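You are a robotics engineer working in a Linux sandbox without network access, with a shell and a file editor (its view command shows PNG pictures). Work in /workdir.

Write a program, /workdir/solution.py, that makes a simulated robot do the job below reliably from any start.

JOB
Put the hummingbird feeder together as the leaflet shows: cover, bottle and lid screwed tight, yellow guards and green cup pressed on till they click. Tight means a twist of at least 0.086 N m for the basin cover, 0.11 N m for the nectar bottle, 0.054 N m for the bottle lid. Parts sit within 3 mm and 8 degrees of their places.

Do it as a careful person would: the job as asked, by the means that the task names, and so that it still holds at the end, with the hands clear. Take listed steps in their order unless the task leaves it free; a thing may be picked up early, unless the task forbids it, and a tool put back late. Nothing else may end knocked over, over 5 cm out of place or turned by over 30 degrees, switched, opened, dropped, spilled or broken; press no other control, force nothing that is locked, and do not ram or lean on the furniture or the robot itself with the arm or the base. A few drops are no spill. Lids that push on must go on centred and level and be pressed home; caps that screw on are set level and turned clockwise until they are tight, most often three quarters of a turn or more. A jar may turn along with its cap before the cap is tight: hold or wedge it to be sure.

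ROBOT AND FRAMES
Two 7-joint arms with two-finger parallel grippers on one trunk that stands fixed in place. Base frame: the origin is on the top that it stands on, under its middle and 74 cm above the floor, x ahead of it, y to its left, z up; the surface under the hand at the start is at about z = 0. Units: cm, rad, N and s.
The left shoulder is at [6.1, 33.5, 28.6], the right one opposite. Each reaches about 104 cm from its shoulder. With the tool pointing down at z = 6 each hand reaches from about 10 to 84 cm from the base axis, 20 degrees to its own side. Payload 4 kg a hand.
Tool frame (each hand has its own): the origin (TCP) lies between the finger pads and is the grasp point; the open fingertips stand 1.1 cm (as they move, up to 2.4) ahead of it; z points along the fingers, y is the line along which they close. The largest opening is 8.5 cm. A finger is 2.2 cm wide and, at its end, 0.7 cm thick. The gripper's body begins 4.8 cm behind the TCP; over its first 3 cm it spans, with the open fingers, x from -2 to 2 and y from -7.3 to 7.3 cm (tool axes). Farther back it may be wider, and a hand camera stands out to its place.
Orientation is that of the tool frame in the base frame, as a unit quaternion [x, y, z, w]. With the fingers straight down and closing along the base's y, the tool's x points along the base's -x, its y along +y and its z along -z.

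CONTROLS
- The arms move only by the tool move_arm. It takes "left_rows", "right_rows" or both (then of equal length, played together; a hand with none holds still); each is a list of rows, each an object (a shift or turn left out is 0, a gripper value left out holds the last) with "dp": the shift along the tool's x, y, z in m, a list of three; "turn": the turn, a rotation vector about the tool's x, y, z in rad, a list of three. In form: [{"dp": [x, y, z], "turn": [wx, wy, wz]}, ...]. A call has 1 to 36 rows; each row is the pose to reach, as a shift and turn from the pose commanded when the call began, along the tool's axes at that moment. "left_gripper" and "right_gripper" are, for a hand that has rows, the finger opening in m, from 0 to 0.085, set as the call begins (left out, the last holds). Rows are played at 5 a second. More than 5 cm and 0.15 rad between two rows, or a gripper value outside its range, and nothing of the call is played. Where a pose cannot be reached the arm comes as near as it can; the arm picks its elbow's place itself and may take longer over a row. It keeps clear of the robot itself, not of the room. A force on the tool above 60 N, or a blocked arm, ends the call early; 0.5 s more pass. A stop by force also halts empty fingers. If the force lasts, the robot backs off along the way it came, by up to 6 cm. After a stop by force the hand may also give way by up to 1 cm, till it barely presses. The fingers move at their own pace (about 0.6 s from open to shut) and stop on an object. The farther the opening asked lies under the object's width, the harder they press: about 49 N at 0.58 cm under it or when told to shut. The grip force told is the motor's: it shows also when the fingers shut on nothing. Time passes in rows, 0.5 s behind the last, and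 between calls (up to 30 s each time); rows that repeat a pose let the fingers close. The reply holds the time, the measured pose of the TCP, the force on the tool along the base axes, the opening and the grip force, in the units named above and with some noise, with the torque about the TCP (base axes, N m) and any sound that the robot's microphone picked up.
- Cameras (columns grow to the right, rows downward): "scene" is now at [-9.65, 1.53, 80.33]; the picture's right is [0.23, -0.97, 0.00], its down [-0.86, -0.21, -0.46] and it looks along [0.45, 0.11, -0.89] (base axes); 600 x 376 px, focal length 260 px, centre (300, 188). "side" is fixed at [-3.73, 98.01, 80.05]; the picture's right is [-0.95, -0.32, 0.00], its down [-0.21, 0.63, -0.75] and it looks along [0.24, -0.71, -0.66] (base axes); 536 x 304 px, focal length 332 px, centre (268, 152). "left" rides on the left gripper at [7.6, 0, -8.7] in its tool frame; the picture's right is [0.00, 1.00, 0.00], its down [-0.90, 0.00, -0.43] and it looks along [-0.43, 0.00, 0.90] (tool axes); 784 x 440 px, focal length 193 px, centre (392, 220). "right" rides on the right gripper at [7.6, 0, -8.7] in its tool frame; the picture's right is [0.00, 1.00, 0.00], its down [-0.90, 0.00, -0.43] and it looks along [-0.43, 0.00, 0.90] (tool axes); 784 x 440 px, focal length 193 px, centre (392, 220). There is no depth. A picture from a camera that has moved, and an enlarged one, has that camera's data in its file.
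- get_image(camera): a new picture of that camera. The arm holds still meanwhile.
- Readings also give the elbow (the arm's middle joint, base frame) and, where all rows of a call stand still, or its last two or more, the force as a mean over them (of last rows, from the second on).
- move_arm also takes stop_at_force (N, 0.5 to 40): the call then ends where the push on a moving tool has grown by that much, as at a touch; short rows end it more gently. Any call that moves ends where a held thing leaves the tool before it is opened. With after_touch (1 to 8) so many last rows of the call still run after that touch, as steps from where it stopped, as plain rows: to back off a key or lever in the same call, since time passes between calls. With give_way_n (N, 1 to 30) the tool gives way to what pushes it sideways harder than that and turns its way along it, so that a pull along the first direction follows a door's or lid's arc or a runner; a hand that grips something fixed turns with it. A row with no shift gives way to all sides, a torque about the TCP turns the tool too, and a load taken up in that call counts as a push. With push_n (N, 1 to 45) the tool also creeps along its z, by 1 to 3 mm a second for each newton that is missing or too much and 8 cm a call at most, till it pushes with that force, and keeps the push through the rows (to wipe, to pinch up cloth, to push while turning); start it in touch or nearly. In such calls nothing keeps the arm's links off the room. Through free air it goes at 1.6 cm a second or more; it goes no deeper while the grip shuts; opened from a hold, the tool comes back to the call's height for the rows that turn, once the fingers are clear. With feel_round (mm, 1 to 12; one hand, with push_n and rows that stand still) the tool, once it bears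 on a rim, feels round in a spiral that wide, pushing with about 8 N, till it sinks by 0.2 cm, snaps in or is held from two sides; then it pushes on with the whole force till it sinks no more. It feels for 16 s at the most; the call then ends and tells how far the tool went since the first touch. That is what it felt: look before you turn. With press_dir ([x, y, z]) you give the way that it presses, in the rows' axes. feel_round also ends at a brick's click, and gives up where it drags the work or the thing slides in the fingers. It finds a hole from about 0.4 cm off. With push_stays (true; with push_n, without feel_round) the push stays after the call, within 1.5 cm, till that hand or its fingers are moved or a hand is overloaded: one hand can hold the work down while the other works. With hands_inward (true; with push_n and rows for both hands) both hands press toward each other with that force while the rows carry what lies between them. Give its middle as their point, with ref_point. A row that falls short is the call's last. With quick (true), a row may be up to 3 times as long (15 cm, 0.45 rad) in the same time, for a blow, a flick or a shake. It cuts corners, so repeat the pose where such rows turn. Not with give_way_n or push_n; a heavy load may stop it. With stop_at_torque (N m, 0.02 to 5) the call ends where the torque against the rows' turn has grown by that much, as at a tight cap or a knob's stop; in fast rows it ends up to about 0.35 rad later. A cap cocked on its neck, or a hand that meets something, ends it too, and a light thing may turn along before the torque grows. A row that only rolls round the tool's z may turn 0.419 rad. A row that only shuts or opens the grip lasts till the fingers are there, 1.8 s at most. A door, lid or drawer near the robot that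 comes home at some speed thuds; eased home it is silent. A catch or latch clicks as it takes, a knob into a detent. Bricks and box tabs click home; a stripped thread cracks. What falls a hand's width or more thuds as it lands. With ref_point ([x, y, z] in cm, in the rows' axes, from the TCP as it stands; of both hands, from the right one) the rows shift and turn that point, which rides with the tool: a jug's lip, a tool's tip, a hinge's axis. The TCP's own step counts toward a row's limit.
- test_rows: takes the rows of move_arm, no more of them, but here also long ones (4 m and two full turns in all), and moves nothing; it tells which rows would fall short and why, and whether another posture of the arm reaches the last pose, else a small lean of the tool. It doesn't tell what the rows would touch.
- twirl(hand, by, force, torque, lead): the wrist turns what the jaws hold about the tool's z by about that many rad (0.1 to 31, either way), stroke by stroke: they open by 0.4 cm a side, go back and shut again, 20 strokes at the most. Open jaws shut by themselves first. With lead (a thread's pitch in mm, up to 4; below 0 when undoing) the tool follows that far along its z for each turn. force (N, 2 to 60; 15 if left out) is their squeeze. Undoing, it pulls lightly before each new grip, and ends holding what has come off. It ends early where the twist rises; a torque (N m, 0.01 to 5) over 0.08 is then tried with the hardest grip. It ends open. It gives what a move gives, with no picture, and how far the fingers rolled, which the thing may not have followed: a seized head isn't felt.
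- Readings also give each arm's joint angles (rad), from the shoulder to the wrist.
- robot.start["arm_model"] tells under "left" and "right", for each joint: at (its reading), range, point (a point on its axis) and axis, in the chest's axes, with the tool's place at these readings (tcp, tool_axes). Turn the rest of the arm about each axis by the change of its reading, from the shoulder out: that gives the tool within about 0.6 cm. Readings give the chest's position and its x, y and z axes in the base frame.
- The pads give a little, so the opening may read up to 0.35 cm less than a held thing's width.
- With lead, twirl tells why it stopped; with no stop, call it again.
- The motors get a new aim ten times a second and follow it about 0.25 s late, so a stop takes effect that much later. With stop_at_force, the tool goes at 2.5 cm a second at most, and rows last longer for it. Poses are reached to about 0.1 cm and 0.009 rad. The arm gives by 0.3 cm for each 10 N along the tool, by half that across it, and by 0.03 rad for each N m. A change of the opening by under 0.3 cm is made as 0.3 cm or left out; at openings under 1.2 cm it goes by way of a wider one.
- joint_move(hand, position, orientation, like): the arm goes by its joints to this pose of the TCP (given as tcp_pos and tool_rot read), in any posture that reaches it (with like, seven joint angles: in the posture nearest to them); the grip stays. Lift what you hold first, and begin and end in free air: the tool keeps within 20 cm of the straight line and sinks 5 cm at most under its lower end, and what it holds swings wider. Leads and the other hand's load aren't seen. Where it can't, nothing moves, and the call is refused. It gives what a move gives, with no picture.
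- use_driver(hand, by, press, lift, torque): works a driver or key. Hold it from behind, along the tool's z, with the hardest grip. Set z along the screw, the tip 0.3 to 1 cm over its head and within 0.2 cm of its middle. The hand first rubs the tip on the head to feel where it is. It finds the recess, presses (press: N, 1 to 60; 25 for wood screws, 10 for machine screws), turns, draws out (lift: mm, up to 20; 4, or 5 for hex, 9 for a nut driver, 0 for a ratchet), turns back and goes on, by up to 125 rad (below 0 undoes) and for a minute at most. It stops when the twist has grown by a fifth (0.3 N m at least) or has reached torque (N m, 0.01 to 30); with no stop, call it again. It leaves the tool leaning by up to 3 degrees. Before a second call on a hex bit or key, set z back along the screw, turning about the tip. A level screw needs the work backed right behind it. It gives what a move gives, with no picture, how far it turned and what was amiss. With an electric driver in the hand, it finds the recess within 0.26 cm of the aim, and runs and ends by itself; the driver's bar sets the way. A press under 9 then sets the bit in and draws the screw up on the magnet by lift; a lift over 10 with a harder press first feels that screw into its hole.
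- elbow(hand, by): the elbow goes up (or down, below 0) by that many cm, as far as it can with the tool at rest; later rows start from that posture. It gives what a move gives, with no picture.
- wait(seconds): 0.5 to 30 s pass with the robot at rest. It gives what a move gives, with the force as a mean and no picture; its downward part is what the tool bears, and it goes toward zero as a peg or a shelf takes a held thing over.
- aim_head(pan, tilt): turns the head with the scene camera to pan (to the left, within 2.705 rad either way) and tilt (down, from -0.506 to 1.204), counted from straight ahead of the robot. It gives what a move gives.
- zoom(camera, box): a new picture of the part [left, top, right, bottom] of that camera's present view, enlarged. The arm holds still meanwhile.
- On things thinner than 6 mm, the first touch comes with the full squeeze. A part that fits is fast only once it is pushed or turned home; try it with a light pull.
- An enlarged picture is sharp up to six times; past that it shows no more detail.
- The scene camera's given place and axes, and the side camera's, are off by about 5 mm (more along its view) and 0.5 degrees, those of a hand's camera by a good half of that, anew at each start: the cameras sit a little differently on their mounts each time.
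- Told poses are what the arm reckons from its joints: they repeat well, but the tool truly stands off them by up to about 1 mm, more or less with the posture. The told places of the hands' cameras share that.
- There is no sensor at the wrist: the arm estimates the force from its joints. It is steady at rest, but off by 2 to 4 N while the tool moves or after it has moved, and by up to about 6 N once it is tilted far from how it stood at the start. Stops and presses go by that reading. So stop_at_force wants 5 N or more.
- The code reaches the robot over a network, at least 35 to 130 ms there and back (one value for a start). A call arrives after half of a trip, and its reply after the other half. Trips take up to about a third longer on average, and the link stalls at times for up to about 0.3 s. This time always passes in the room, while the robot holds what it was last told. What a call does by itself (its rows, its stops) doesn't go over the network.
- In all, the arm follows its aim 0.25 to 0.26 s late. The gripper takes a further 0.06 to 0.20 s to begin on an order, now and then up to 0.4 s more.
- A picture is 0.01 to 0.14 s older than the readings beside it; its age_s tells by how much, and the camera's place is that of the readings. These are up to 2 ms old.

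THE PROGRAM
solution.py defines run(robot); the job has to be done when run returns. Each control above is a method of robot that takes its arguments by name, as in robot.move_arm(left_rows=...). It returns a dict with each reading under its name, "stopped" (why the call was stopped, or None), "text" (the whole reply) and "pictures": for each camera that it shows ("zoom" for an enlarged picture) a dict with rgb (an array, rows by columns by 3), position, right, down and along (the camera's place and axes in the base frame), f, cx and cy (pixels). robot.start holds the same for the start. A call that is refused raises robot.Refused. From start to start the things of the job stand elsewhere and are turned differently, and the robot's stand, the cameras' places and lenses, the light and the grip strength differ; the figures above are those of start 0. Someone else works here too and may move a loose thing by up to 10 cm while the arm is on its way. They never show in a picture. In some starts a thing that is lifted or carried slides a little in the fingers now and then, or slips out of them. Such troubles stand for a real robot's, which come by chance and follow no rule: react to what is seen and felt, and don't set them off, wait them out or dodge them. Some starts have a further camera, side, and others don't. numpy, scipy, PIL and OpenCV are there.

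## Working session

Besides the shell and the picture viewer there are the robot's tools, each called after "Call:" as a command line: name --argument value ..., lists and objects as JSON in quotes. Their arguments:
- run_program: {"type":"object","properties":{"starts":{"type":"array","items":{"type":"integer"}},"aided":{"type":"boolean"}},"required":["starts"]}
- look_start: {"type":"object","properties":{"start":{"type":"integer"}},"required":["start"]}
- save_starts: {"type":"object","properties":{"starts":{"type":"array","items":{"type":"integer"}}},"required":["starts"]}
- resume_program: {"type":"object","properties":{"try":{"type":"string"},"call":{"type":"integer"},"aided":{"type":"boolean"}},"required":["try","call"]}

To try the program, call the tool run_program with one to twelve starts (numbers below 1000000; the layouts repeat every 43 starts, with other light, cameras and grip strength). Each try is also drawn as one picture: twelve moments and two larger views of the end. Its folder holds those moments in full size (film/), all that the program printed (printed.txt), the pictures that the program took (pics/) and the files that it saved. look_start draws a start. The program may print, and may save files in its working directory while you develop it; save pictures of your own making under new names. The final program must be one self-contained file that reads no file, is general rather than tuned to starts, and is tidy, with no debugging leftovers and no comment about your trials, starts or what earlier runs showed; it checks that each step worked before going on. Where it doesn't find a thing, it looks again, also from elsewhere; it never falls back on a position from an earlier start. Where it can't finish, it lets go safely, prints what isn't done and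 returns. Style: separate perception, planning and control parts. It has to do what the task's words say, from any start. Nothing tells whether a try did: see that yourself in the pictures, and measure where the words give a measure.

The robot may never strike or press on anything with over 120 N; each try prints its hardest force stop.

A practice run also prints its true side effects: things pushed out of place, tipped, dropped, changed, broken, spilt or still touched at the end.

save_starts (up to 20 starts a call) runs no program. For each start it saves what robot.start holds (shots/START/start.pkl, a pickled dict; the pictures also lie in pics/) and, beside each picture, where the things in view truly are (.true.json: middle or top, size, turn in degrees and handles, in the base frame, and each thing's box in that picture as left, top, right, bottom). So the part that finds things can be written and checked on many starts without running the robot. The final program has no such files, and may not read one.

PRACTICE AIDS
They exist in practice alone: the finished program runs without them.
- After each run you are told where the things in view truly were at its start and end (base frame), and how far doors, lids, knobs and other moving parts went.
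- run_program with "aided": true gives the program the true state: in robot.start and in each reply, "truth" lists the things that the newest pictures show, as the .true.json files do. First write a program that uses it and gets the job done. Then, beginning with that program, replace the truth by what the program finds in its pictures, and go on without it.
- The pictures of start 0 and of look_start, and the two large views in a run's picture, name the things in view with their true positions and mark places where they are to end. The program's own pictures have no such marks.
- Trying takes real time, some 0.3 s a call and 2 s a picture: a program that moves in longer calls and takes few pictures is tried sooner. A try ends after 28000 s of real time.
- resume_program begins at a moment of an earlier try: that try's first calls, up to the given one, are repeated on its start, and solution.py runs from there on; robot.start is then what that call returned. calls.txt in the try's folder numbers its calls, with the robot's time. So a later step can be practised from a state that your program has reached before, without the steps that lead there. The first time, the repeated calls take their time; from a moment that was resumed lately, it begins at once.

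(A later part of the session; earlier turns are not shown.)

```bash
cd /workdir && cat src/40*.py && sed -n 1,300p src/45*.py
```

```text
# ======================================================================================
# Planning: arm kinematics
# ======================================================================================

LINK_RADIUS = 5.0


def spin(axis, angles):
    """Rotation matrices about one axis for a vector of angles."""
    k = np.cross(np.eye(3), axis)
    return np.eye(3) + np.sin(angles)[:, None, None] * k + (1 - np.cos(angles))[:, None, None] * (k @ k)


class Kinematics:
    """Forward and inverse kinematics of one arm, for many postures at once."""

    def __init__(self, model, chest):
        self.limits = np.array(model["range"])
        self.axes, self.points = np.zeros((7, 3)), np.zeros((7, 3))
        undo = chest
        for i, reading in enumerate(model["at"]):
            self.axes[i] = unit(undo[:3, :3] @ model["axis"][i])
            self.points[i] = apply(undo, np.array([model["point"][i]]))[0]
            undo = shift(*self.points[i]) @ turn(*(-reading * self.axes[i])) @ shift(*-self.points[i]) @ undo
        tool = shift(*model["tcp"])
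        tool[:3, :3] = Rotation.from_matrix(np.transpose(model["tool_axes"])).as_matrix()
        self.tool = undo @ tool
        self.signs = np.sign(self.axes.sum(axis=1))
        self.shoulder = np.append(self.points[0, :2], self.points[1, 2])
        self.upper, self.fore, self.hand = np.diff([*self.points[[1, 3, 5], 2], self.tool[2, 3]])

    def forward(self, q):
        """Tool poses, and the points and axes of the joints, for postures q (n x 7)."""
        q = np.atleast_2d(q)
        rot, move = np.tile(np.eye(3), (len(q), 1, 1)), np.zeros((len(q), 3))
        points, axes = [], []
        for i in range(7):
            points.append(rot @ self.points[i] + move)
            axes.append(rot @ self.axes[i])
            rot = rot @ spin(self.axes[i], q[:, i])
            move = points[-1] - rot @ self.points[i]
        carried = np.tile(np.eye(4), (len(q), 1, 1))
        carried[:, :3, :3], carried[:, :3, 3] = rot, move
        return carried @ self.tool, np.stack(points, 1), np.stack(axes, 1)

    def seed(self, poses, swivel):
        """Closed-form postures of an arm without link offsets; swivel is the third joint."""
        y, z = np.eye(3)[1:]
        wrist = poses[:, :3, 3] - self.hand * poses[:, :3, 2] - self.shoulder
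        cosine = (norm(wrist) ** 2 - self.upper ** 2 - self.fore ** 2) / (2 * self.upper * self.fore)
        q4 = np.arccos(np.clip(cosine, -0.95, 0.985))
        q3 = np.broadcast_to(swivel, q4.shape)
        out = self.fore * np.sin(q4)
        side = np.clip(out * np.sin(q3) / np.maximum(norm(wrist[:, :2]), 1e-6), -1, 1)
        q1 = azimuth(wrist) - np.arcsin(side)
        q2 = (np.arctan2(norm(wrist[:, :2]) * np.sqrt(1 - side ** 2), wrist[:, 2])
              - np.arctan2(out * np.cos(q3), self.upper + self.fore * np.cos(q4)))
        forearm = spin(z, q1) @ spin(y, q2) @ spin(z, q3) @ spin(y, q4)
        rest = np.swapaxes(forearm, 1, 2) @ poses[:, :3, :3] @ self.tool[:3, :3].T
        q5 = azimuth(rest[:, :, 2])
        bend = np.where(np.abs(q5) > 0.6 * np.pi, -1, 1)
        q5 = np.where(bend < 0, wrap(q5 + np.pi), q5)
        q6 = bend * np.arccos(np.clip(rest[:, 2, 2], -1, 1))
        q7 = azimuth((np.swapaxes(spin(z, q5) @ spin(y, q6), 1, 2) @ rest)[:, :, 0])
        return wrap(np.stack([q1, q2, q3, q4, q5, q6, q7], 1) * self.signs)

    def refine(self, q, poses, rounds=5):
        """Postures near q that reach the poses with the third joint kept, and whether they do."""
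        q = np.array(q, float)
        for left in range(rounds, -1, -1):
            tools, points, axes = self.forward(q)
            slew = rotation_vector(poses[:, :3, :3] @ np.swapaxes(tools[:, :3, :3], 1, 2))
            error = np.hstack([poses[:, :3, 3] - tools[:, :3, 3], 30 * slew])
            if not left:
                return q, norm(error) < 0.15
            jac = np.concatenate([np.cross(axes, tools[:, None, :3, 3] - points), 30 * axes], 2)
            jac[:, 2] = 0
            step = jac @ np.linalg.solve(np.swapaxes(jac, 1, 2) @ jac + 0.3 * np.eye(6), error[..., None])
            q += np.clip(step[..., 0], -0.3, 0.3)

    def capsules(self, q):
        """(End, end, radius) of the arm's base, upper arm, forearm, wrist and hand."""
        tool, joints, _ = self.forward(q)
        palm = tool[0, :3, 3] - 8 * tool[0, :3, 2]
        chain = [self.shoulder * (1, 1, 0), self.shoulder, joints[0, 3], joints[0, 5], palm]
        return [(a, b, LINK_RADIUS) for a, b in zip(chain, chain[1:])] + [(palm, palm, 10.0)]

    def roll_room(self, q, way):
        """How far the last joint can roll the tool about its z, forward (1) or back (-1)."""
        way = way * self.signs[6] * np.sign(self.tool[2, 2])
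        return self.limits[6, 1] - 0.2 - way * np.asarray(q)[..., 6]

    def slack(self, q):
        """How far the postures are from the nearest joint limit."""
        return np.minimum(q - self.limits[:, 0], self.limits[:, 1] - q).min(axis=-1)


# ======================================================================================
# Planning: grasps, places and routes
# ======================================================================================

# The trunk as capsules: foot, plate, pole and head.
TRUNK = [((0, 0, 0), (0, 0, 2), 5.0), ((-9, 0, 9.5), (4.5, 0, 9.5), 3.6), ((0, 0, 11), (-15, 0, 70), 1.8),
         ((-14, 0, 78), (-14, 0, 81), 8.0)]
# Joint angles, signs aside, with which an arm stands folded above its base, and its turn inward.
PARK = np.array([0.0, 0.05, 0.0, 0.4, 0.0, 1.95, 0.0])
PARK_TURN = {"left": 0.0, "right": 0.75}
SWIVELS = (0.0, -0.6, 0.6)
JOINT_SWEEPS = np.array([1.0, 1.0, 0.6, 0.8, 0.3, 0.3, 0.15])
LOOK_GAP = 1.5
# A grasp costs this much only where the arm has already been held up or the fingers have often missed.
HOPELESS = 12.0
PUSH_OPENING, PUSH_LENGTH, PUSH_GAP = 4.0, 7.0, 0.9
# Opened this wide, the fingers pass between the seal and the guards.
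SEAL_RELEASE = 4.5
TOPPLING_TILT = np.radians(70)
LEANS = np.radians([0, 15, -15, 30, -30, 45, -45, 55, -55, 65, -65])


@dataclass
class Move:
    """A way to take a thing. The grasp is the tool's pose in the thing's frame; goal is the
    pose in which to set it down, or None if it can go straight onto the feeder."""
    hand: str
    grasp: np.ndarray
    cost: float
    goal: np.ndarray = None


@dataclass
class Fitting:
    """How a part goes onto the feeder; heights are those of its underside.

    rim: where it first meets the feeder. landing: how low it gets once it has found its way.
    aside: how far it is held back and to one side, so that the camera sees past it.
    feel: how widely it may feel round for its way, in mm. thread: the turn that screws it home.
    press: the opening with which the fingertips press it till it clicks, and the height of that face on it.
    """
    rim: float
    landing: float
    aside: tuple
    feel: float = 0.0
    thread: float = 0.0
    press: tuple = ()

    def lookout(self, tools):
        """The poses from which to look at the seat, for tool poses over it at the table's level."""
        return shift(z=self.rim + LOOK_GAP) @ tools @ shift(-self.aside[0], self.aside[1])


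FITTINGS = {
    RING: Fitting(3.45, 1.6, (7, 0)),
    COVER: Fitting(3.45, 2.97, (9, 0), feel=3, thread=2 * np.pi),
    FLOWER: Fitting(5.4, 3.8, (2.2, 0), feel=4),
    GUARD: Fitting(5.4, 4.7, (1.5, 0), feel=2, press=(0.0, 1.4)),
    SEAL: Fitting(5.5, 3.8, (4, 0)),
    BOTTLE: Fitting(5.5, 5.0, (12, 0), feel=2, thread=4 * np.pi),
    LID: Fitting(16.7, 16.1, (6, 0), thread=2 * np.pi),
    MOAT: Fitting(18.2, 17.3, (4, 8), press=(3.9, 3.6)),
}


def over_seat(seat, grasp, yaw):
    """The upright tool pose that has the held thing's origin at the seat."""
    tool = pointing_down(seat, yaw)
    return tool @ shift(*-inverse(grasp)[:3, 3])


def opening_for(kind):
    """The opening with which the fingers pass over a part."""
    return 4.9 if kind is SEAL else kind.grip[2] + float(np.clip(0.3 * kind.grip[2], 0.85, 1.4))


def width_of(kind, grasp):
    """How wide a part is between the fingers."""
    return kind.height if abs(grasp[2, 1]) > 0.7 else kind.grip[2]


def grasp_pose(point, floor, width, yaw, lean):
    """The tool pose whose pads hold the point and stay above the floor."""
    height, sine, cosine = point[2] - floor, abs(np.sin(lean)), np.cos(lean)
    aside = min(PAD_HALF_WIDTH, (height + 0.4 * sine) / (sine + cosine)) if lean else PAD_HALF_WIDTH
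    depth = min((height - (aside - 0.2) * sine) / cosine, 1.9)
    pose = pointing_down(point, yaw, lean)
    return pose @ shift(x=-np.sign(lean) * (PAD_HALF_WIDTH - aside), z=depth - tip_reach(width))


def margins(thing):
    """By how much the fingertips may stay higher than usual, to pass over what a stray part lies against."""
    return np.arange(0, min(thing.kind.height / 2, 0.7), 0.3) if thing.astray else np.zeros(1)


def end_grasps(thing, scene):
    """The fingers pass over the end that is up."""
    kind, pose = thing.kind, thing.pose
    radius, height, width, floor = kind.grip
    if pose[2, 2] < 0:
        pose, height, floor = pose @ upside_down(kind), kind.height - height, max(kind.height - height - 0.7, 0)
    yaws = np.arange(24) * np.pi / 12
    if kind is FLOWER:
        yaws = yaws[::4]
    elif kind is RING:
        yaws = yaws[np.abs(wrap(yaws, np.pi / 2)) > 0.4]
    elif kind is SEAL and not thing.astray and thing.place[2] > 1 and scene.loose(BLOCK):
        yaws = yaw_of(scene.loose(BLOCK)[0].pose) - yaw_of(pose) + np.array([-0.5, 0.5]) * np.pi
    # The fingertips would ride up on the thin seal unless they bear on the table as they shut.
    floors = max(floor, (-0.2 if kind is SEAL else 0.05) - pose[2, 3]) + margins(thing)
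    return [pose @ grasp_pose(height * UP + radius * heading(yaw + side * np.pi / 2), lowest, width, yaw, lean)
            for yaw in yaws for side in ((-1, 1) if radius else (1,)) for lean in LEANS for lowest in floors]


def side_grasps(thing):
    """The fingers close across the axis, or also along it on a guard, which is as long as it is wide.
    Round a thick part they may be rolled to one side."""
    kind, axis = thing.kind, thing.pose[:3, 2]
    _, height, width, _ = kind.grip
    tools = []
    for station in {BOTTLE: (9.7, 8.2, 6.3, 4.4), GUARD: (0.95,)}.get(kind, (min(height, kind.height / 2),)):
        point = thing.place + station * axis
        for roll in (0.0, -0.3, 0.3) if width > 4 else (0.0,):
            floor = max(point[2] - kind.radius, 0) + 0.15 + (opening_for(kind) / 2 + 0.9) * abs(roll)
            rolled = shift(*point) @ turn(*roll * axis) @ shift(*-point)
            tools += [rolled @ grasp_pose(point, floor + higher, width, azimuth(axis) + yaw, lean)
                      for yaw in (0, np.pi) for lean in LEANS for higher in margins(thing)[:2]]
    if kind is GUARD:
        tools += [grasp_pose(thing.middle, thing.middle[2] - 0.6 + higher, width, azimuth(axis) + yaw, lean)
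                  for yaw in (-np.pi / 2, np.pi / 2) for lean in LEANS for higher in margins(thing)[:2]]
    return tools


def face_grasps(thing):
    """The fingers take a flat part that stands on edge by its faces, near the top."""
    kind, axis = thing.kind, thing.pose[:3, 2]
    frame = shift(*thing.middle) @ turn(z=azimuth(axis)) @ turn(y=-np.arcsin(axis[2]))
    return [frame @ grasp_pose((kind.radius - 0.5) * UP, kind.radius - depth, kind.height, yaw, lean)
            for yaw in (-np.pi / 2, np.pi / 2) for lean in LEANS[:7] for depth in (1.2, 0.8)]


def grasps(thing, scene):
    """All ways to hold a thing, as tool poses."""
    level = abs(thing.pose[2, 2])
    tools = (end_grasps(thing, scene) if level > 0.5 else []) + (side_grasps(thing) if level < 0.9 else [])
    return np.array(tools + (face_grasps(thing) if level < 0.75 and thing.kind in (FLOWER, SEAL) else []))


def laid_down(kind, grasp):
    """The attitude in which a held thing lies on its side with the tool as nearly upright as can be.
    A flat one is set on its edge with a lean."""
    tilt, height = (TOPPLING_TILT, kind.radius * np.sin(TOPPLING_TILT)) if kind.two_sided else kind.on_side
    downward = grasp[:3, 2] + 0.01 * grasp[:3, 0]
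    return shift(z=height) @ turn(y=tilt) @ turn(z=-azimuth(downward))


def end_pose(kind, goal):
    """How a part comes to lie that is let go in the goal pose."""
    return standing(goal[:3, 3], yaw_of(goal)) if kind.two_sided else goal


def finger_lift(tool, kind):
    """How much higher than this pose the tool has to stay to keep its fingertips off the table."""
    spheres = finger_spheres(kind.grip[2])
    return max(0.05 - (apply(tool, spheres[:, :3])[:, 2] - spheres[:, 3]).min(), 0.0)


def lets_down(tool, kind):
    """Whether a part can be set down on the table with the tool in this pose."""
    return lean_of(tool) < np.radians(76) and abs(tool[2, 1]) < 0.35 and finger_lift(tool, kind) < 0.9


def lean_of(tools):
    return np.arccos(np.clip(-tools[..., 2, 2], -1, 1))


def backed_off(tools, rise):
    """Tool poses raised along the way by which they are approached."""
    way = UP - tools[..., :3, 2]
    raised = tools.copy()
    raised[..., :3, 3] += rise * way / way[..., 2:]
    return raised


def hover_height(thing):
    """How far above its grasp the hand waits for a last look at a thing."""
    return 6.0 if thing.upright else 7.0


def grow_route(start, goal, aims, advance):
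    """Grows trees of postures from both ends toward the aims until they meet. Returns the corners of that way, or None."""
    trees = [[start]], [[goal]]
    for number, aim in enumerate(aims):
        for tree in trees[::1 if number % 2 else -1]:
            branch = tree[np.argmin(norm((np.array([way[-1] for way in tree]) - aim) * JOINT_SWEEPS))]
            aim = advance(branch[-1], aim)
            tree.append(branch + [aim])
        if trees[0][-1][-1] is trees[1][-1][-1]:
            corners, ahead = [start], trees[0][-1][1:] + trees[1][-1][-2::-1]
            while ahead:
                skipped = max(i for i, via in enumerate(ahead) if not i or advance(corners[-1], via) is via)
                corners, ahead = corners + [ahead[skipped]], ahead[skipped + 1:]
            return corners[1:]
    return None


class Planner:
    """Chooses among poses by reach and by room. It reads the arms' postures but moves nothing."""

    def __init__(self, scene, arms):
        self.scene, self.arms = scene, arms
        self.misses, self.nudges = [], []
        self.parked = {hand: arms[hand].kinematics.capsules(self.park_posture(hand)) for hand in HANDS}

    def park_posture(self, hand):
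        return self.arms[hand].kinematics.signs * (PARK + np.eye(7)[0] * PARK_TURN[hand])

    def gaps(self, hand, q, opening, load=None, target=None):
        """For each posture, the least room around the arm.

        load: points of what the hand holds, in the tool frame.
        target: the thing that it takes or sets down, so that fingers and load may be on the table.
        """
        kinematics = self.arms[hand].kinematics
        tools, joints, _ = kinematics.forward(q)
        front = finger_spheres(opening)
        if target is not None and opening > target.kind.grip[2]:
            front = np.vstack([front, finger_spheres(target.kind.grip[2])])
        if load is not None:
            front = np.vstack([front, np.pad(load, ((0, 0), (0, 1)))])
        local = np.vstack([front, hand_spheres(opening)])
        along = np.linspace(0, 1, 6)[:, None]
        links = [joints[:, None, a] * (1 - along) + joints[:, None, b] * along for a, b in ((1, 3), (3, 5))]
        centres = np.concatenate([apply(tools, local[:, :3]), links[0][:, 2:], links[1][:, 1:]], axis=1)
        radii = np.append(local[:, 3], np.full(9, LINK_RADIUS))
        is_front = np.arange(len(radii)) < len(front)

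        room = np.minimum(self.scene.leaflet_distance(centres) - 1.5, self.scene.wall_distance(centres))
        for a, b, radius in TRUNK + self.parked[HANDS[hand == "left"]]:
            room = np.minimum(room, segment_distance(centres, np.array(a), np.array(b)) - radius - 0.8)
        base = segment_distance(centres[:, :len(local)], kinematics.shoulder * (1, 1, 0), kinematics.shoulder + 8 * UP)
        room[:, :len(local)] = np.minimum(room[:, :len(local)], base - LINK_RADIUS - 0.8)
        on_table = is_front & (centres[..., 2] - radii > -0.3) & (target is not None)
        room = np.minimum(room, np.where(on_table, np.inf, centres[..., 2]))
        for thing in self.scene.obstacles() + self.scene.pegs():
            near = norm(centres - thing.middle) - radii < thing.kind.radius + thing.kind.height / 2 + 4
            near &= ~(is_front & (thing is target))
            room[near] = np.minimum(room[near], thing.distance(centres[near]))
        return (room - radii).min(axis=1)

    def assess(self, hand, stages, opening, load=None, target=None, least=0.15):
        """Postures and costs for candidates that each pass through several tool poses.

        stages: stacks of poses, one for each stage; the postures are those of the first.
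        """
        kinematics = self.arms[hand].kinematics
        postures, costs = np.zeros((len(stages[0]), 7)), np.full(len(stages[0]), np.inf)
        for swivel in SWIVELS:
            wrist = stages[0][:, :3, 3] - kinematics.hand * stages[0][:, :3, 2] - kinematics.shoulder
            chosen = np.flatnonzero((costs > 3 * abs(swivel)) & (np.abs(norm(wrist) - 48) < 27))
            if not len(chosen):
                continue
            q, first, cost = kinematics.seed(stages[0][chosen], swivel), None, np.zeros(len(chosen))
            for poses in stages:
                q, reached = kinematics.refine(q, poses[chosen])
                room, slack = self.gaps(hand, q, opening, load, target), kinematics.slack(q)
                strain = 0.8 * np.maximum(2.5 - room, 0) + 5 * np.maximum(0.3 - slack, 0)
                strain += 4 * np.maximum(0.35 - np.abs(q[:, 5]), 0)
                for bump in self.arms[hand].bumps:
                    strain += 40 * np.maximum(0.4 - np.abs(q - bump)[:, :4].max(axis=1), 0)
                cost = np.maximum(cost, np.where(reached & (slack > 0.07) & (room > least), strain, np.inf))
                first = q if first is None else first
            better = cost + 3 * abs(swivel) < costs[chosen]
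            postures[chosen[better]], costs[chosen[better]] = first[better], cost[better] + 3 * abs(swivel)
        return postures, costs

    def effort(self, hand, postures):
        """A small cost for how far the joints have to go."""
        return 0.35 * np.abs(postures - self.arms[hand].joints).max(axis=-1)

    def cheapest(self, stages, opening, extra=0.0, target=None):
        """The hand and the number of the candidate that passes through the stages best, or None."""
        costs = []
        for hand in HANDS:
            postures, strain = self.assess(hand, stages, opening, target=target)
            costs.append(strain + self.effort(hand, postures) + extra)
        side, number = np.unravel_index(np.argmin(costs), np.shape(costs))
        return (HANDS[side], number) if np.isfinite(np.min(costs)) else None

    def takes(self, thing, hands, upright_tool=False):
        """The feasible ways to take a thing, best first."""
        tools = grasps(thing, self.scene)
        if upright_tool:
            tools = tools[lean_of(inverse(thing.pose) @ tools) < 0.01]
        if not len(tools):
            return []
        moves, extra = [], 1.5 * lean_of(tools) + 8 * np.abs(tools[:, 2, 1])
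        for miss in inverse(np.reshape(self.misses, (-1, 1, 4, 4))) @ tools:
            extra += 2 * ((norm(miss[:, :3, 3]) < 1.2) & (np.abs(miss[:, 1, 1]) > 0.96))
        for hand in hands:
```

```bash
cd /workdir && sed -n 301,600p src/45*.py
```

```text
            stages = [backed_off(tools, share * hover_height(thing)) for share in (1, 0.4, 0)]
            postures, costs = self.assess(hand, stages, opening_for(thing.kind), None, thing, -0.1 if thing.astray else 0.15)
            costs += self.effort(hand, postures) + extra
            moves += [Move(hand, inverse(thing.pose) @ tools[i], costs[i]) for i in np.flatnonzero(costs < HOPELESS)]
        return sorted(moves, key=lambda move: move.cost)

    def floor_room(self, spots, ignored):
        """The distance from spots on the table to the nearest thing, and to the nearest fixture."""
        things = [t.floor_distance(spots) for t in self.scene.obstacles() if t not in ignored]
        fixtures = [norm((spots - s)[:, :2]) - LINK_RADIUS for s in self.scene.shoulders]
        fixtures += [norm(spots) - 7.5, self.scene.leaflet_distance(spots)]
        return np.min(things + [np.full(len(spots), 99.0)], axis=0), np.min(fixtures, axis=0)

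    def spots(self, inset):
        spots = level_grid(np.arange(-100, 100, 2.0), 0).reshape(-1, 3)
        return spots[self.scene.outside(spots) < -inset]

    def reach(self, hand, spots):
        return norm((spots - self.arms[hand].kinematics.shoulder)[..., :2])

    def sites(self, basin):
        """Places at which to build the feeder, the basin's own first, and their costs."""
        spots = np.vstack([basin.place * (1, 1, 0), self.spots(14)])
        moved = np.arange(len(spots)) > 0
        room, fixed_room = self.floor_room(spots, [basin] + self.scene.loose(RING))
        works = {hand: np.abs(self.reach(hand, spots) - 46.5) < 16.5 for hand in HANDS}
        cost = 1.5 * moved + 0.8 * np.maximum(12 - room, 0) + 0.4 * np.maximum(15 - fixed_room, 0)
        cost += 0.01 * norm(spots - basin.place)
        for thing in self.scene.things:
            if thing.kind not in (BASIN, BLOCK, BOTTLE, MOAT):
                handy = np.any([works[hand] & (abs(self.reach(hand, thing.place) - 48) < 22 + thing.kind.grip[0])
                                for hand in HANDS], axis=0)
                cost += (3.0 if thing.kind is SEAL else 1.0) * ~handy
        fits = (room > 9.3) & (fixed_room > 11.5) & (works["left"] | works["right"]) & (spots[:, 0] > 5)
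        fits &= ~moved | (self.floor_room(spots, [basin])[0] > 8)
        return spots, np.where(fits, cost, np.inf)

    @property
    def site_hands(self):
        """The hands that can work on the feeder."""
        if not self.scene.mounted:
            return HANDS
        off = {hand: abs(self.reach(hand, self.scene.site) - 46.5) for hand in HANDS}
        return [hand for hand in HANDS if off[hand] <= max(18, min(off.values()))]

    def clear_basin(self, basin):
        """A move that brings the basin to a better site, or None."""
        spots, costs = self.sites(basin)
        takes, better = self.takes(basin, HANDS, upright_tool=True), costs < costs[0]
        moves = [move for hand in HANDS for take in [take for take in takes if take.hand == hand][:2]
                 for move in self.set_downs(basin, take, np.eye(4), spots[better], 2 * costs[better])[:1]]
        return min(moves, key=lambda move: move.cost, default=None)

    def set_downs(self, thing, move, attitude, spots=None, spot_costs=0.0, most=300):
        """Moves that set a thing down in an attitude, turned any way, at handy spots; best first."""
        kind, kinematics = thing.kind, self.arms[move.hand].kinematics
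        lying, lift = tilt_of(attitude) > 0.3, finger_lift(attitude @ move.grasp, kind)
        if not lets_down(attitude @ move.grasp, kind):
            return []
        if spots is None:
            extent = np.hypot(kind.radius, kind.height / 2) if lying else kind.radius
            spots = self.spots(extent + 6)
            room = np.minimum(*self.floor_room(spots, [thing])) - extent
            if lying:
                handy = np.min([np.abs(self.reach(hand, spots) - 48) for hand in HANDS], axis=0) - 8
            else:
                handy = np.min([np.abs(self.reach(hand, spots) - 47) for hand in self.site_hands], axis=0) - 17
            spot_costs = 0.6 * np.maximum(6 - room, 0) + np.maximum(handy, 0) + 0.02 * norm(spots - thing.middle)
            spot_costs += 0.2 * np.maximum(10 - spots[:, 0], 0)
            spots, spot_costs = spots[room > 1.2], spot_costs[room > 1.2]
        centred = shift(*-(attitude[:3, 2] * kind.height / 2 + attitude[:3, 3]) * (1, 1, 0)) @ attitude
        goals = np.array([turn(z=yaw) @ centred for yaw in np.arange(12) * np.pi / 6])[None].repeat(len(spots), 0)
        goals[..., :3, 3] += spots[:, None]
        costs = (np.zeros((12, len(spots))) + spot_costs).T.ravel()
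        goals = goals.reshape(-1, 4, 4)
        tools = shift(z=lift) @ goals @ move.grasp
        wrist = tools[:, :3, 3] - kinematics.hand * tools[:, :3, 2]
        usable = (self.reach(move.hand, wrist) > 24) & (norm(wrist - kinematics.shoulder) < 70)
        usable = np.flatnonzero(usable & (self.scene.wall_distance(wrist) > LINK_RADIUS))
        chosen = usable[np.argsort(costs[usable], kind="stable")[:2 * most]]
        chosen = chosen[::max(1, len(chosen) // most)]
        if not len(chosen):
            return []
        stages = [backed_off(tools[chosen], rise) for rise in (5, 0)]
        _, strain = self.assess(move.hand, stages, opening_for(kind), target=thing)
        total = move.cost + strain + costs[chosen] + 1.5 * lean_of(tools[chosen]) + 3 * lift
        return [Move(move.hand, move.grasp, total[i], goals[chosen[i]])
                for i in np.argsort(total) if np.isfinite(total[i])]

    def shifts(self, thing, stand_up):
        """Moves that set a thing down in various other places, standing or on its side; best first."""
        def attitude(move):
            return np.eye(4) if stand_up else laid_down(thing.kind, move.grasp)

        def awkwardness(move):
            tool = attitude(move) @ move.grasp
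            if not lets_down(tool, thing.kind):
                return np.inf
            return 2.5 * lean_of(tool) + 3 * finger_lift(tool, thing.kind) - 0.4 * stand_up * move.grasp[2, 3]

        takes = sorted(self.takes(thing, HANDS), key=lambda move: move.cost + awkwardness(move))
        moves, distinct = [], []
        for hand in HANDS:
            for move in [move for move in takes if move.hand == hand][:3]:
                moves += self.set_downs(thing, move, attitude(move))[:60]
        for move in sorted(moves, key=lambda move: move.cost + 0.8 * awkwardness(move)):
            if all(norm(move.goal[:3, 3] - other.goal[:3, 3]) + 8 * norm(move.goal[:3, 2] - other.goal[:3, 2]) > 7
                   for other in distinct):
                distinct.append(move)
        return distinct

    def next_move(self, thing, depth=3):
        """The first move of the shortest chain that ends with the thing upright under an upright
        tool of a hand that works at the site, or None."""
        for steps in range(depth):
            move = self.chain(thing, steps)
            if move:
                return move
        return None

    def chain(self, thing, steps):
        if not steps:
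            return next(iter(self.takes(thing, self.site_hands, upright_tool=True)), None)
        now = thing.pose
        for move in self.shifts(thing, stand_up=thing.upright or steps == 1)[:8]:
            thing.pose = end_pose(thing.kind, move.goal)
            leads_on = self.chain(thing, steps - 1)
            thing.pose = now
            if leads_on:
                return move
        return None

    def feeder_push(self, thing):
        """A hand, its tool's pose at the perch ring and the push that takes the feeder away
        from a thing that lies too close to it; or None."""
        site = self.scene.site
        if not self.scene.fitted(COVER) or thing.middle[2] > RING.seat + 0.5 or thing.floor_distance(site) > RING.radius + 4:
            return None
        yaws = azimuth(site - thing.middle) + np.linspace(-1.1, 1.1, 9)
        ways = np.array([heading(yaw) for yaw in yaws])
        starts = np.array([pointing_down(site - (RING.radius + PAD_HALF_WIDTH + PUSH_GAP) * way + (1.85 + tip_reach(PUSH_OPENING)) * UP, yaw)
                           for way, yaw in zip(ways, yaws)])
        goals = site + PUSH_LENGTH * ways
        room, fixed_room = self.floor_room(goals, self.scene.mounted + [thing])
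        crowding = np.maximum(12 - room, 0) + 2 * np.maximum(12 - fixed_room, 0) - 0.7 * thing.floor_distance(goals)
        crowding += 2 * np.maximum(self.scene.outside(goals) + 12, 0)
        crowding += np.maximum(np.min([np.abs(self.reach(hand, goals) - 46.5) for hand in HANDS], axis=0) - 16, 0)
        choice = self.cheapest([shift(z=5) @ starts, starts], PUSH_OPENING, crowding)
        return choice and (choice[0], starts[choice[1]], (PUSH_LENGTH + PUSH_GAP) * ways[choice[1]])

    def nudge(self, thing):
        """A hand, the pose of its shut fingers beside a thing that can't be taken, and the push that
        brings the thing more into the open; or None."""
        surface, size = apply(thing.pose, thing.kind.surface), max(thing.kind.radius, thing.kind.height / 2)
        low, top = max(surface[:, 2].min(), 0), min(surface[:, 2].max(), thing.middle[2] + 2)
        starts, pushes, costs = [], [], []
        for way in map(heading, np.arange(12) * np.pi / 6):
            behind = ((thing.middle - surface) @ way).max() + PAD_HALF_WIDTH + PUSH_GAP / 2
            passed = thing.middle * (1, 1, 0) + np.outer(np.linspace(2, PUSH_LENGTH, 3), way)
            room = np.min([*self.floor_room(passed, [thing]), -self.scene.outside(passed)], axis=0)
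            far = max(min(self.reach(hand, passed[-1]) for hand in HANDS) - 55, 0)
            crowding = np.maximum(size + 8 - room, 0).mean() + far + 3 * sum(way @ old > 0.9 for old in self.nudges[-3:])
            for share, yaw, lean in product((0.3, 0.65), np.arange(8) * np.pi / 4, (0, -0.5, 0.5, -0.9, 0.9)):
                tip = (thing.middle - behind * way) * (1, 1, 0) + (low + share * (top - low) + abs(lean)) * UP
                starts.append(pointing_down(tip, azimuth(way) + yaw, lean) @ shift(z=-tip_reach(0)))
                pushes.append((behind + PUSH_LENGTH - size) * way)
                costs.append(crowding + 2 * share + 2 * abs(lean) + 0.5 * abs(np.sin(yaw)) + 2 * abs(np.sin(2 * yaw)))
        starts, sweeps = np.array(starts), np.array([shift(*push / 3) for push in pushes])
        stages = [backed_off(starts, 5)] + [np.linalg.matrix_power(sweeps, thirds) @ starts for thirds in range(4)]
        choice = self.cheapest(stages, 0.0, np.array(costs), thing)
        return choice and (choice[0], starts[choice[1]], pushes[choice[1]])

    def levelling(self, seal):
        """For a seal that hangs aslant on the neck: a hand, the pose in which it takes the seal by its sides,
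        and that in which it has laid it level with the low side drawn against the neck; or None."""
        tilt, high = tilt_of(seal.pose), -unit(seal.pose[:3, 2] * (1, 1, 0))
        level = self.scene.site + 0.2 * high + (FITTINGS[SEAL].rim - 0.2) * UP
        motion = shift(*level) @ turn(*tilt * np.cross(UP, high)) @ shift(*-seal.middle)
        ways = np.array(list(product((1, -1), (0, -0.3, 0.3), np.arange(5) / 4)))
        tools = np.array([pointing_down(seal.middle, azimuth(side * high) + skew, side * share * tilt)
                          for side, skew, share in ways]) @ shift(z=0.5 - tip_reach(2 * SEAL.radius))
        stages = [shift(z=rise) @ poses for rise, poses in ((4, tools), (2, tools), (2, motion @ tools))]
        choice = self.cheapest(stages, SEAL_RELEASE, 10 * np.abs(ways[:, 1]) + 4 * np.abs(ways[:, 2] - 0.5))
        return choice and (choice[0], tools[choice[1]], motion @ tools[choice[1]])

    def posture_for(self, hand, pose, opening, load=None):
        """The best posture for a tool pose, or None."""
        postures, costs = self.assess(hand, [pose[None]], opening, load, least=-0.3)
        return postures[0] if np.isfinite(costs[0]) else None

    def viewpoint(self, place):
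        """The hand and the tool's pose from which a camera best looks down on a place, or None."""
        poses = np.array([pointing_down(place + rise * UP, yaw) @ shift(x=-6) for rise in (10, 18, 28)
                          for yaw in np.arange(12) * np.pi / 6])
        choice = self.cheapest([poses], FULL_OPENING, 0.1 * poses[:, 2, 3])
        return choice and (choice[0], poses[choice[1]])

    def viewpoint_pair(self, place, least_rise):
        """A hand and two poses of its tool from which the camera looks down on a place from either side, or None."""
        ways = np.array(list(product(least_rise + np.array([0, 5, 12]), np.arange(12) * np.pi / 6, (0, -0.45, 0.45, -0.8))))
        pairs = [np.array([pointing_down(place, yaw, lean) @ shift(-5, side * 0.4 * (rise + 9), -rise)
                           for rise, yaw, lean in ways]) for side in (-1, 1)]
        choice = self.cheapest(pairs, FULL_OPENING, 0.2 * ways[:, 0] + 7 * np.abs(ways[:, 2]))
        return choice and (choice[0], [poses[choice[1]] for poses in pairs])

    def delivery(self, hand, thing, grasp, seats, fitting, opening):
        """The tool's pose with the thing over one of the seats, at the table's level, or None."""
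        kind, kinematics = thing.kind, self.arms[hand].kinematics
        middle = self.scene.site
        tools, extra = [], []
        for seat in seats:
            yaws = np.arange(24) * np.pi / 12
            if kind.count > 1:
                yaws = azimuth(middle - seat) + np.array([0, -0.3, 0.3, np.pi, np.pi - 0.3, np.pi + 0.3])
            elif kind is SEAL:
                yaws = azimuth(self.scene.ports()[0] - middle) + (np.arange(4) + 0.5) * np.pi / 2
            tools += [over_seat(seat, grasp, yaw) for yaw in yaws]
            extra += [0.6 * (1 - heading(yaw) @ unit((middle - seat) * (1, 1, 0))) * (kind.count > 1) for yaw in yaws]
        tools = np.array(tools)
        stages = [fitting.lookout(tools), shift(z=fitting.rim + LOOK_GAP) @ tools]
        postures, costs = self.assess(hand, stages, opening, apply(inverse(grasp), kind.surface))
        seated, reached = kinematics.refine(postures, shift(z=kind.seat) @ tools)
        costs += np.where(reached & (kinematics.slack(seated) > 0.07), 0, np.inf) + extra + self.effort(hand, postures)
        if fitting.thread:
            costs += 1.5 * np.maximum(3.8 - kinematics.roll_room(seated, 1), 0)
            costs += 1.5 * np.maximum(0.8 - kinematics.roll_room(seated, -1), 0)
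        return tools[np.argmin(costs)] if np.isfinite(costs.min()) else None

    def route(self, hand, goal, opening, load=None):
        """Postures by which an arm gets from where it is to the goal posture, or None."""
        kinematics, start = self.arms[hand].kinematics, self.arms[hand].joints
        ends = np.array([start, goal])
        room = self.gaps(hand, ends, opening, load)

        def advance(a, b):
            """The last posture with room enough on the straight way from a to b."""
            path = np.linspace(a, b, 3 + int(np.abs(b - a).max() / 0.04))
            needed = np.minimum(2.0, (room - 0.25 + 4 * np.abs(path[:, None] - ends).max(axis=2)).min(axis=1))
            blocked = np.flatnonzero(self.gaps(hand, path, opening, load) < needed)
            return path[max(blocked[0] - 2, 0)] if len(blocked) else b

        tools = kinematics.forward(ends)[0]
        inward = unit((kinematics.shoulder - tools[:, :3, 3]) * (1, 1, 0))
        options = [[]]
        for rise, back in ((3, 0), (7, 0), (13, 0), (22, 0), (7, 10), (15, 10), (25, 15), (35, 10)):
            raised = tools.copy()
            raised[:, :3, 3] += rise * UP + back * inward
            vias, reached = kinematics.refine(ends, raised, rounds=8)
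            vias = list(vias[reached & (kinematics.slack(vias) > 0.03)])
            options += [[via] for via in vias] + [vias] * (len(vias) == 2)
        for vias in options:
            if all(advance(a, b) is b for a, b in zip([start, *vias], [*vias, goal])):
                return [*vias, goal]
        usual = np.array([start, goal, self.park_posture(hand)])
        aims = np.random.uniform(usual.min(axis=0) - 0.6, usual.max(axis=0) + 0.6, (1500, 7))
        aims = aims[(kinematics.slack(aims) > 0.1) & (kinematics.forward(aims)[0][:, 2, 3] > 12)]
        return grow_route(start, goal, aims[:500], advance)
```

```bash
cd /workdir && cat src/50*.py
```

```text
# ======================================================================================
# Control: the link to the robot, the arms and the cameras
# ======================================================================================

class Trouble(Exception):
    """A step did not work out."""


class Refusal(Trouble):
    """The robot would not do what it was asked, or there is no way to do it."""


class Slip(Trouble):
    """What a hand held has left it."""


class Impasse(Trouble):
    """Trying again would do harm."""


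class Link:
    """Calls the robot, and keeps its latest readings and a count of the clicks that it heard."""

    def __init__(self, robot):
        self.robot, self.readings = robot, dict(robot.start)
        self.clicks = 0

    def call(self, control, **arguments):
        try:
            reply = getattr(self.robot, control)(**arguments)
        except self.robot.Refused as refusal:
            raise Refusal(f"{control} was refused: {refusal}") from refusal
        self.readings.update(reply)
        self.clicks += any(line.startswith("heard") and ("snap" in line or "click" in line)
                           for line in reply["text"].splitlines())
        return reply


class Arm:
    """The motions of one arm."""

    def __init__(self, link, hand):
        self.link, self.hand = link, hand
        self.kinematics = Kinematics(link.readings["arm_model"][hand], shift(*link.readings["chest position"]))
        self.bumps, self.carrying = [], False

    def reading(self, name):
        return np.array(self.link.readings[f"{self.hand}_{name}"], float)

    @property
    def pose(self):
        pose = shift(*self.reading("tcp_pos"))
        pose[:3, :3] = Rotation.from_quat(self.reading("tool_rot")).as_matrix()
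        return pose

    @property
    def joints(self):
        return self.reading("joint angles")

    @property
    def opening(self):
        return float(self.reading("grip_width"))

    def step_to(self, pose):
        """The shift and the turn from the tool to a pose, along the tool's axes."""
        way = inverse(self.pose) @ pose
        return np.append(way[:3, 3], rotation_vector(way))

    def rows(self, steps):
        return {f"{self.hand}_rows": [{"dp": (step[:3] / 100).tolist(), "turn": step[3:].tolist()} for step in steps]}

    def aim(self, posture, pose):
        return {"hand": self.hand, "position": pose[:3, 3].tolist(), "like": posture.tolist(),
                "orientation": Rotation.from_matrix(pose[:3, :3]).as_quat().tolist()}

    def move(self, control, **arguments):
        """Makes a move and tells whether it was stopped. An arm that meets the room goes back."""
        posture, pose = self.joints, self.pose
        reply = self.link.call(control, **arguments)
        if "leant on" in reply["text"] or "outside" in (reply["stopped"] or ""):
            self.bumps.append(self.joints)
            if control == "joint_move":
                self.link.call(control, **self.aim(posture, pose))
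            else:
                self.link.call(control, **self.rows(np.outer(np.arange(1, 25) / 24, self.step_to(pose))))
            raise Trouble(f"the {self.hand} arm met something")
        if self.carrying and "left the tool" in (reply["stopped"] or ""):
            self.carrying = False
            raise Slip(f"what the {self.hand} hand held slipped out of it")
        return bool(reply["stopped"])

    def play(self, steps, opening=None, **options):
        """Plays rows of (shift, turn) and tells whether they were stopped."""
        if opening is not None:
            options[f"{self.hand}_gripper"] = float(np.clip(opening, 0, FULL_OPENING)) / 100
        return self.move("move_arm", **self.rows(steps), **options)

    def stay(self, rows, **options):
        return self.play(np.zeros((rows, 6)), **options)

    def glide(self, pose, pace=2.5, **options):
        """Goes straight to a pose, by about pace a row."""
        step = self.step_to(pose)
        rows = min(36, 1 + int(max(norm(step[:3]) / pace, norm(step[3:]) / 0.13)))
        return self.play(np.outer(np.arange(1, rows + 1) / rows, step), **options)

    def feel_to(self, pose, pace=0.4, force=8.0):
        """Goes straight toward a pose until it touches something, and tells how far it fell short.
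        The force reading is coarse, so a touch counts only if it repeats."""
        short = np.inf
        for _ in range(4):
            stopped = self.glide(pose, pace, stop_at_force=force)
            before, short = short, norm(self.step_to(pose)[:3])
            if not stopped or before - short < 0.15:
                break
        return short

    def settle(self, pose, lead):
        """Brings the point at lead ahead of the TCP finely into place. The joints stick a little,
        so each correction comes with a dwindling wobble."""
        self.glide(pose, 1.0)
        for attempt in range(10):
            step = self.step_to(pose)
            if norm((step[:3] + np.cross(step[3:], lead * UP))[:2]) < 0.035 + 0.003 * attempt * np.sqrt(lead):
                return
            wobble = [0.06 * (4 - i) * heading(2.1 * i + attempt) for i in range(5)]
            self.play(step / 2 + np.pad(wobble, ((0, 0), (0, 3))))

    def roll(self, angle, pace, pause=0, **options):
        rows = 1 + int(abs(angle) / pace)
        angles = np.append(np.zeros(pause), np.arange(1, rows + 1) / rows * angle)
        return self.play(np.outer(angles, np.eye(6)[5]), **options)

    def swing(self, posture, pose=None):
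        """Goes by the joints to a posture, or to a pose near it. If the robot finds no way,
        it goes in halves, and short pieces in a straight line."""
        pose = self.kinematics.forward(posture)[0][0] if pose is None else pose
        try:
            self.move("joint_move", **self.aim(posture, pose))
        except Refusal:
            before = np.abs(posture - self.joints).max()
            if before < 0.4:
                self.glide(pose)
                if norm(self.step_to(pose)[:3]) > 1:
                    raise
            else:
                self.swing((self.joints + posture) / 2)
                if np.abs(posture - self.joints).max() > 0.8 * before:
                    raise
                self.swing(posture, pose)

    def grip(self, opening):
        if abs(opening - self.opening) > 0.3:
            self.stay(2 + int(abs(opening - self.opening) / 1.5), opening=opening)

    def ease_off(self):
        self.stay(3, push_n=3)


class Eyes:
    """Takes pictures, and makes views of them in which the robot and the leaflet are in the way."""

    def __init__(self, link, arms, scene):
        self.link, self.arms, self.scene = link, arms, scene
        pictures = link.readings["pictures"]
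        self.sizes = {camera: np.array(pictures[camera]["rgb"].shape[1::-1])
                      for camera in ("scene", *HANDS, "side") if camera in pictures}
        self.lenses = {hand: View(pictures[hand]).moved(inverse(arms[hand].pose)) for hand in HANDS}
        self.mounts = {}

    def zoom(self, camera, low, high):
        frame = [int(value) for value in (*low, *high)]
        return self.link.call("zoom", camera=camera, box=frame)["pictures"]["zoom"]

    def zoom_on(self, hand, points):
        """A picture from a hand that frames some points, given in the tool frame."""
        size, pixels = self.sizes[hand], self.lenses[hand].project(points)
        low = np.clip(pixels.min(axis=0), 0, size - 60)
        return self.zoom(hand, low, np.clip(pixels.max(axis=0), low + 60, size))

    def calibrate(self, hand):
        """Learns from its view of the open fingers where on the hand the camera really sits."""
        arm = self.arms[hand]
        if hand in self.mounts:
            return
        opening = arm.opening
        arm.grip(FULL_OPENING)
        view = View(self.zoom_on(hand, np.vstack(pad_linings(FULL_OPENING + 1.5)) * (2, 1, 1)))
        offset = fit_pads(view, arm.pose, arm.opening)
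        if offset is not None:
            self.mounts[hand] = apply(inverse(arm.pose), view.place)[0] - offset
        arm.grip(opening)

    def view_of(self, camera, picture):
        view, robot = View(picture), list(TRUNK[:3])
        for hand, arm in self.arms.items():
            robot += arm.kinematics.capsules(arm.joints)[:1 if hand == camera else None]
            if hand == camera:
                view.place = apply(arm.pose, self.mounts.get(hand, self.lenses[hand].place))[0]
                view.hide(gripper_pieces(arm.opening), arm.pose, 0.003 if hand in self.mounts else 0.03)
        view.hide([capsule_piece(*capsule) for capsule in robot])
        self.scene.hide_leaflet(view)
        return view

    def frame(self, hand, points):
        """A close view of some points."""
        return self.view_of(hand, self.zoom_on(hand, apply(inverse(self.arms[hand].pose), points)))

    def look(self, hand, middle, radius, height=3.0):
        """A close view of an upright cylinder of space."""
        return self.frame(hand, lathe((radius, 0), (radius, height), at=middle, sides=12))

    def glance(self, camera):
        return self.view_of(camera, self.link.call("get_image", camera=camera)["pictures"][camera])

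    def panorama(self, camera, whole):
        """The table as far as a camera's whole view shows it, pieced together from four enlarged pictures."""
        points = apply(self.scene.table, level_grid(np.linspace(-1, 1, 41), 0).reshape(-1, 3) * (*TABLE_HALVES, 0))
        pixels = whole.project(points[whole.depth(points) > 1])
        pixels = pixels[whole.shows(pixels)]
        if len(pixels) < 20:
            return whole
        low = np.maximum(pixels.min(axis=0) - 8, 0).astype(int)
        half = (np.minimum(pixels.max(axis=0) + 8, self.sizes[camera]).astype(int) - low) // 2
        tiles = [self.zoom(camera, low + half * at, low + half * at + half) for at in np.ndindex(2, 2)]
        centres = np.array([(tile["cx"], tile["cy"]) for tile in tiles])
        corners, size = np.int32(np.rint(centres[0] - centres)), self.sizes[camera]
        rgb = np.zeros((*(corners[-1] + size)[::-1], 3), np.float32)
        for tile, (x, y) in zip(tiles, corners):
            middle = whole.centre + (size / 2 - (tile["cx"], tile["cy"])) * whole.focal / tile["f"]
            part = cv2.getRectSubPix(whole.rgb, tuple(np.int32(size * whole.focal / tile["f"])), tuple(middle))
            rgb[y:y + size[1], x:x + size[0]] = tile["rgb"] * part.mean(axis=(0, 1)) / tile["rgb"].mean(axis=(0, 1))
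        return self.view_of(camera, {**tiles[0], "rgb": rgb})
```

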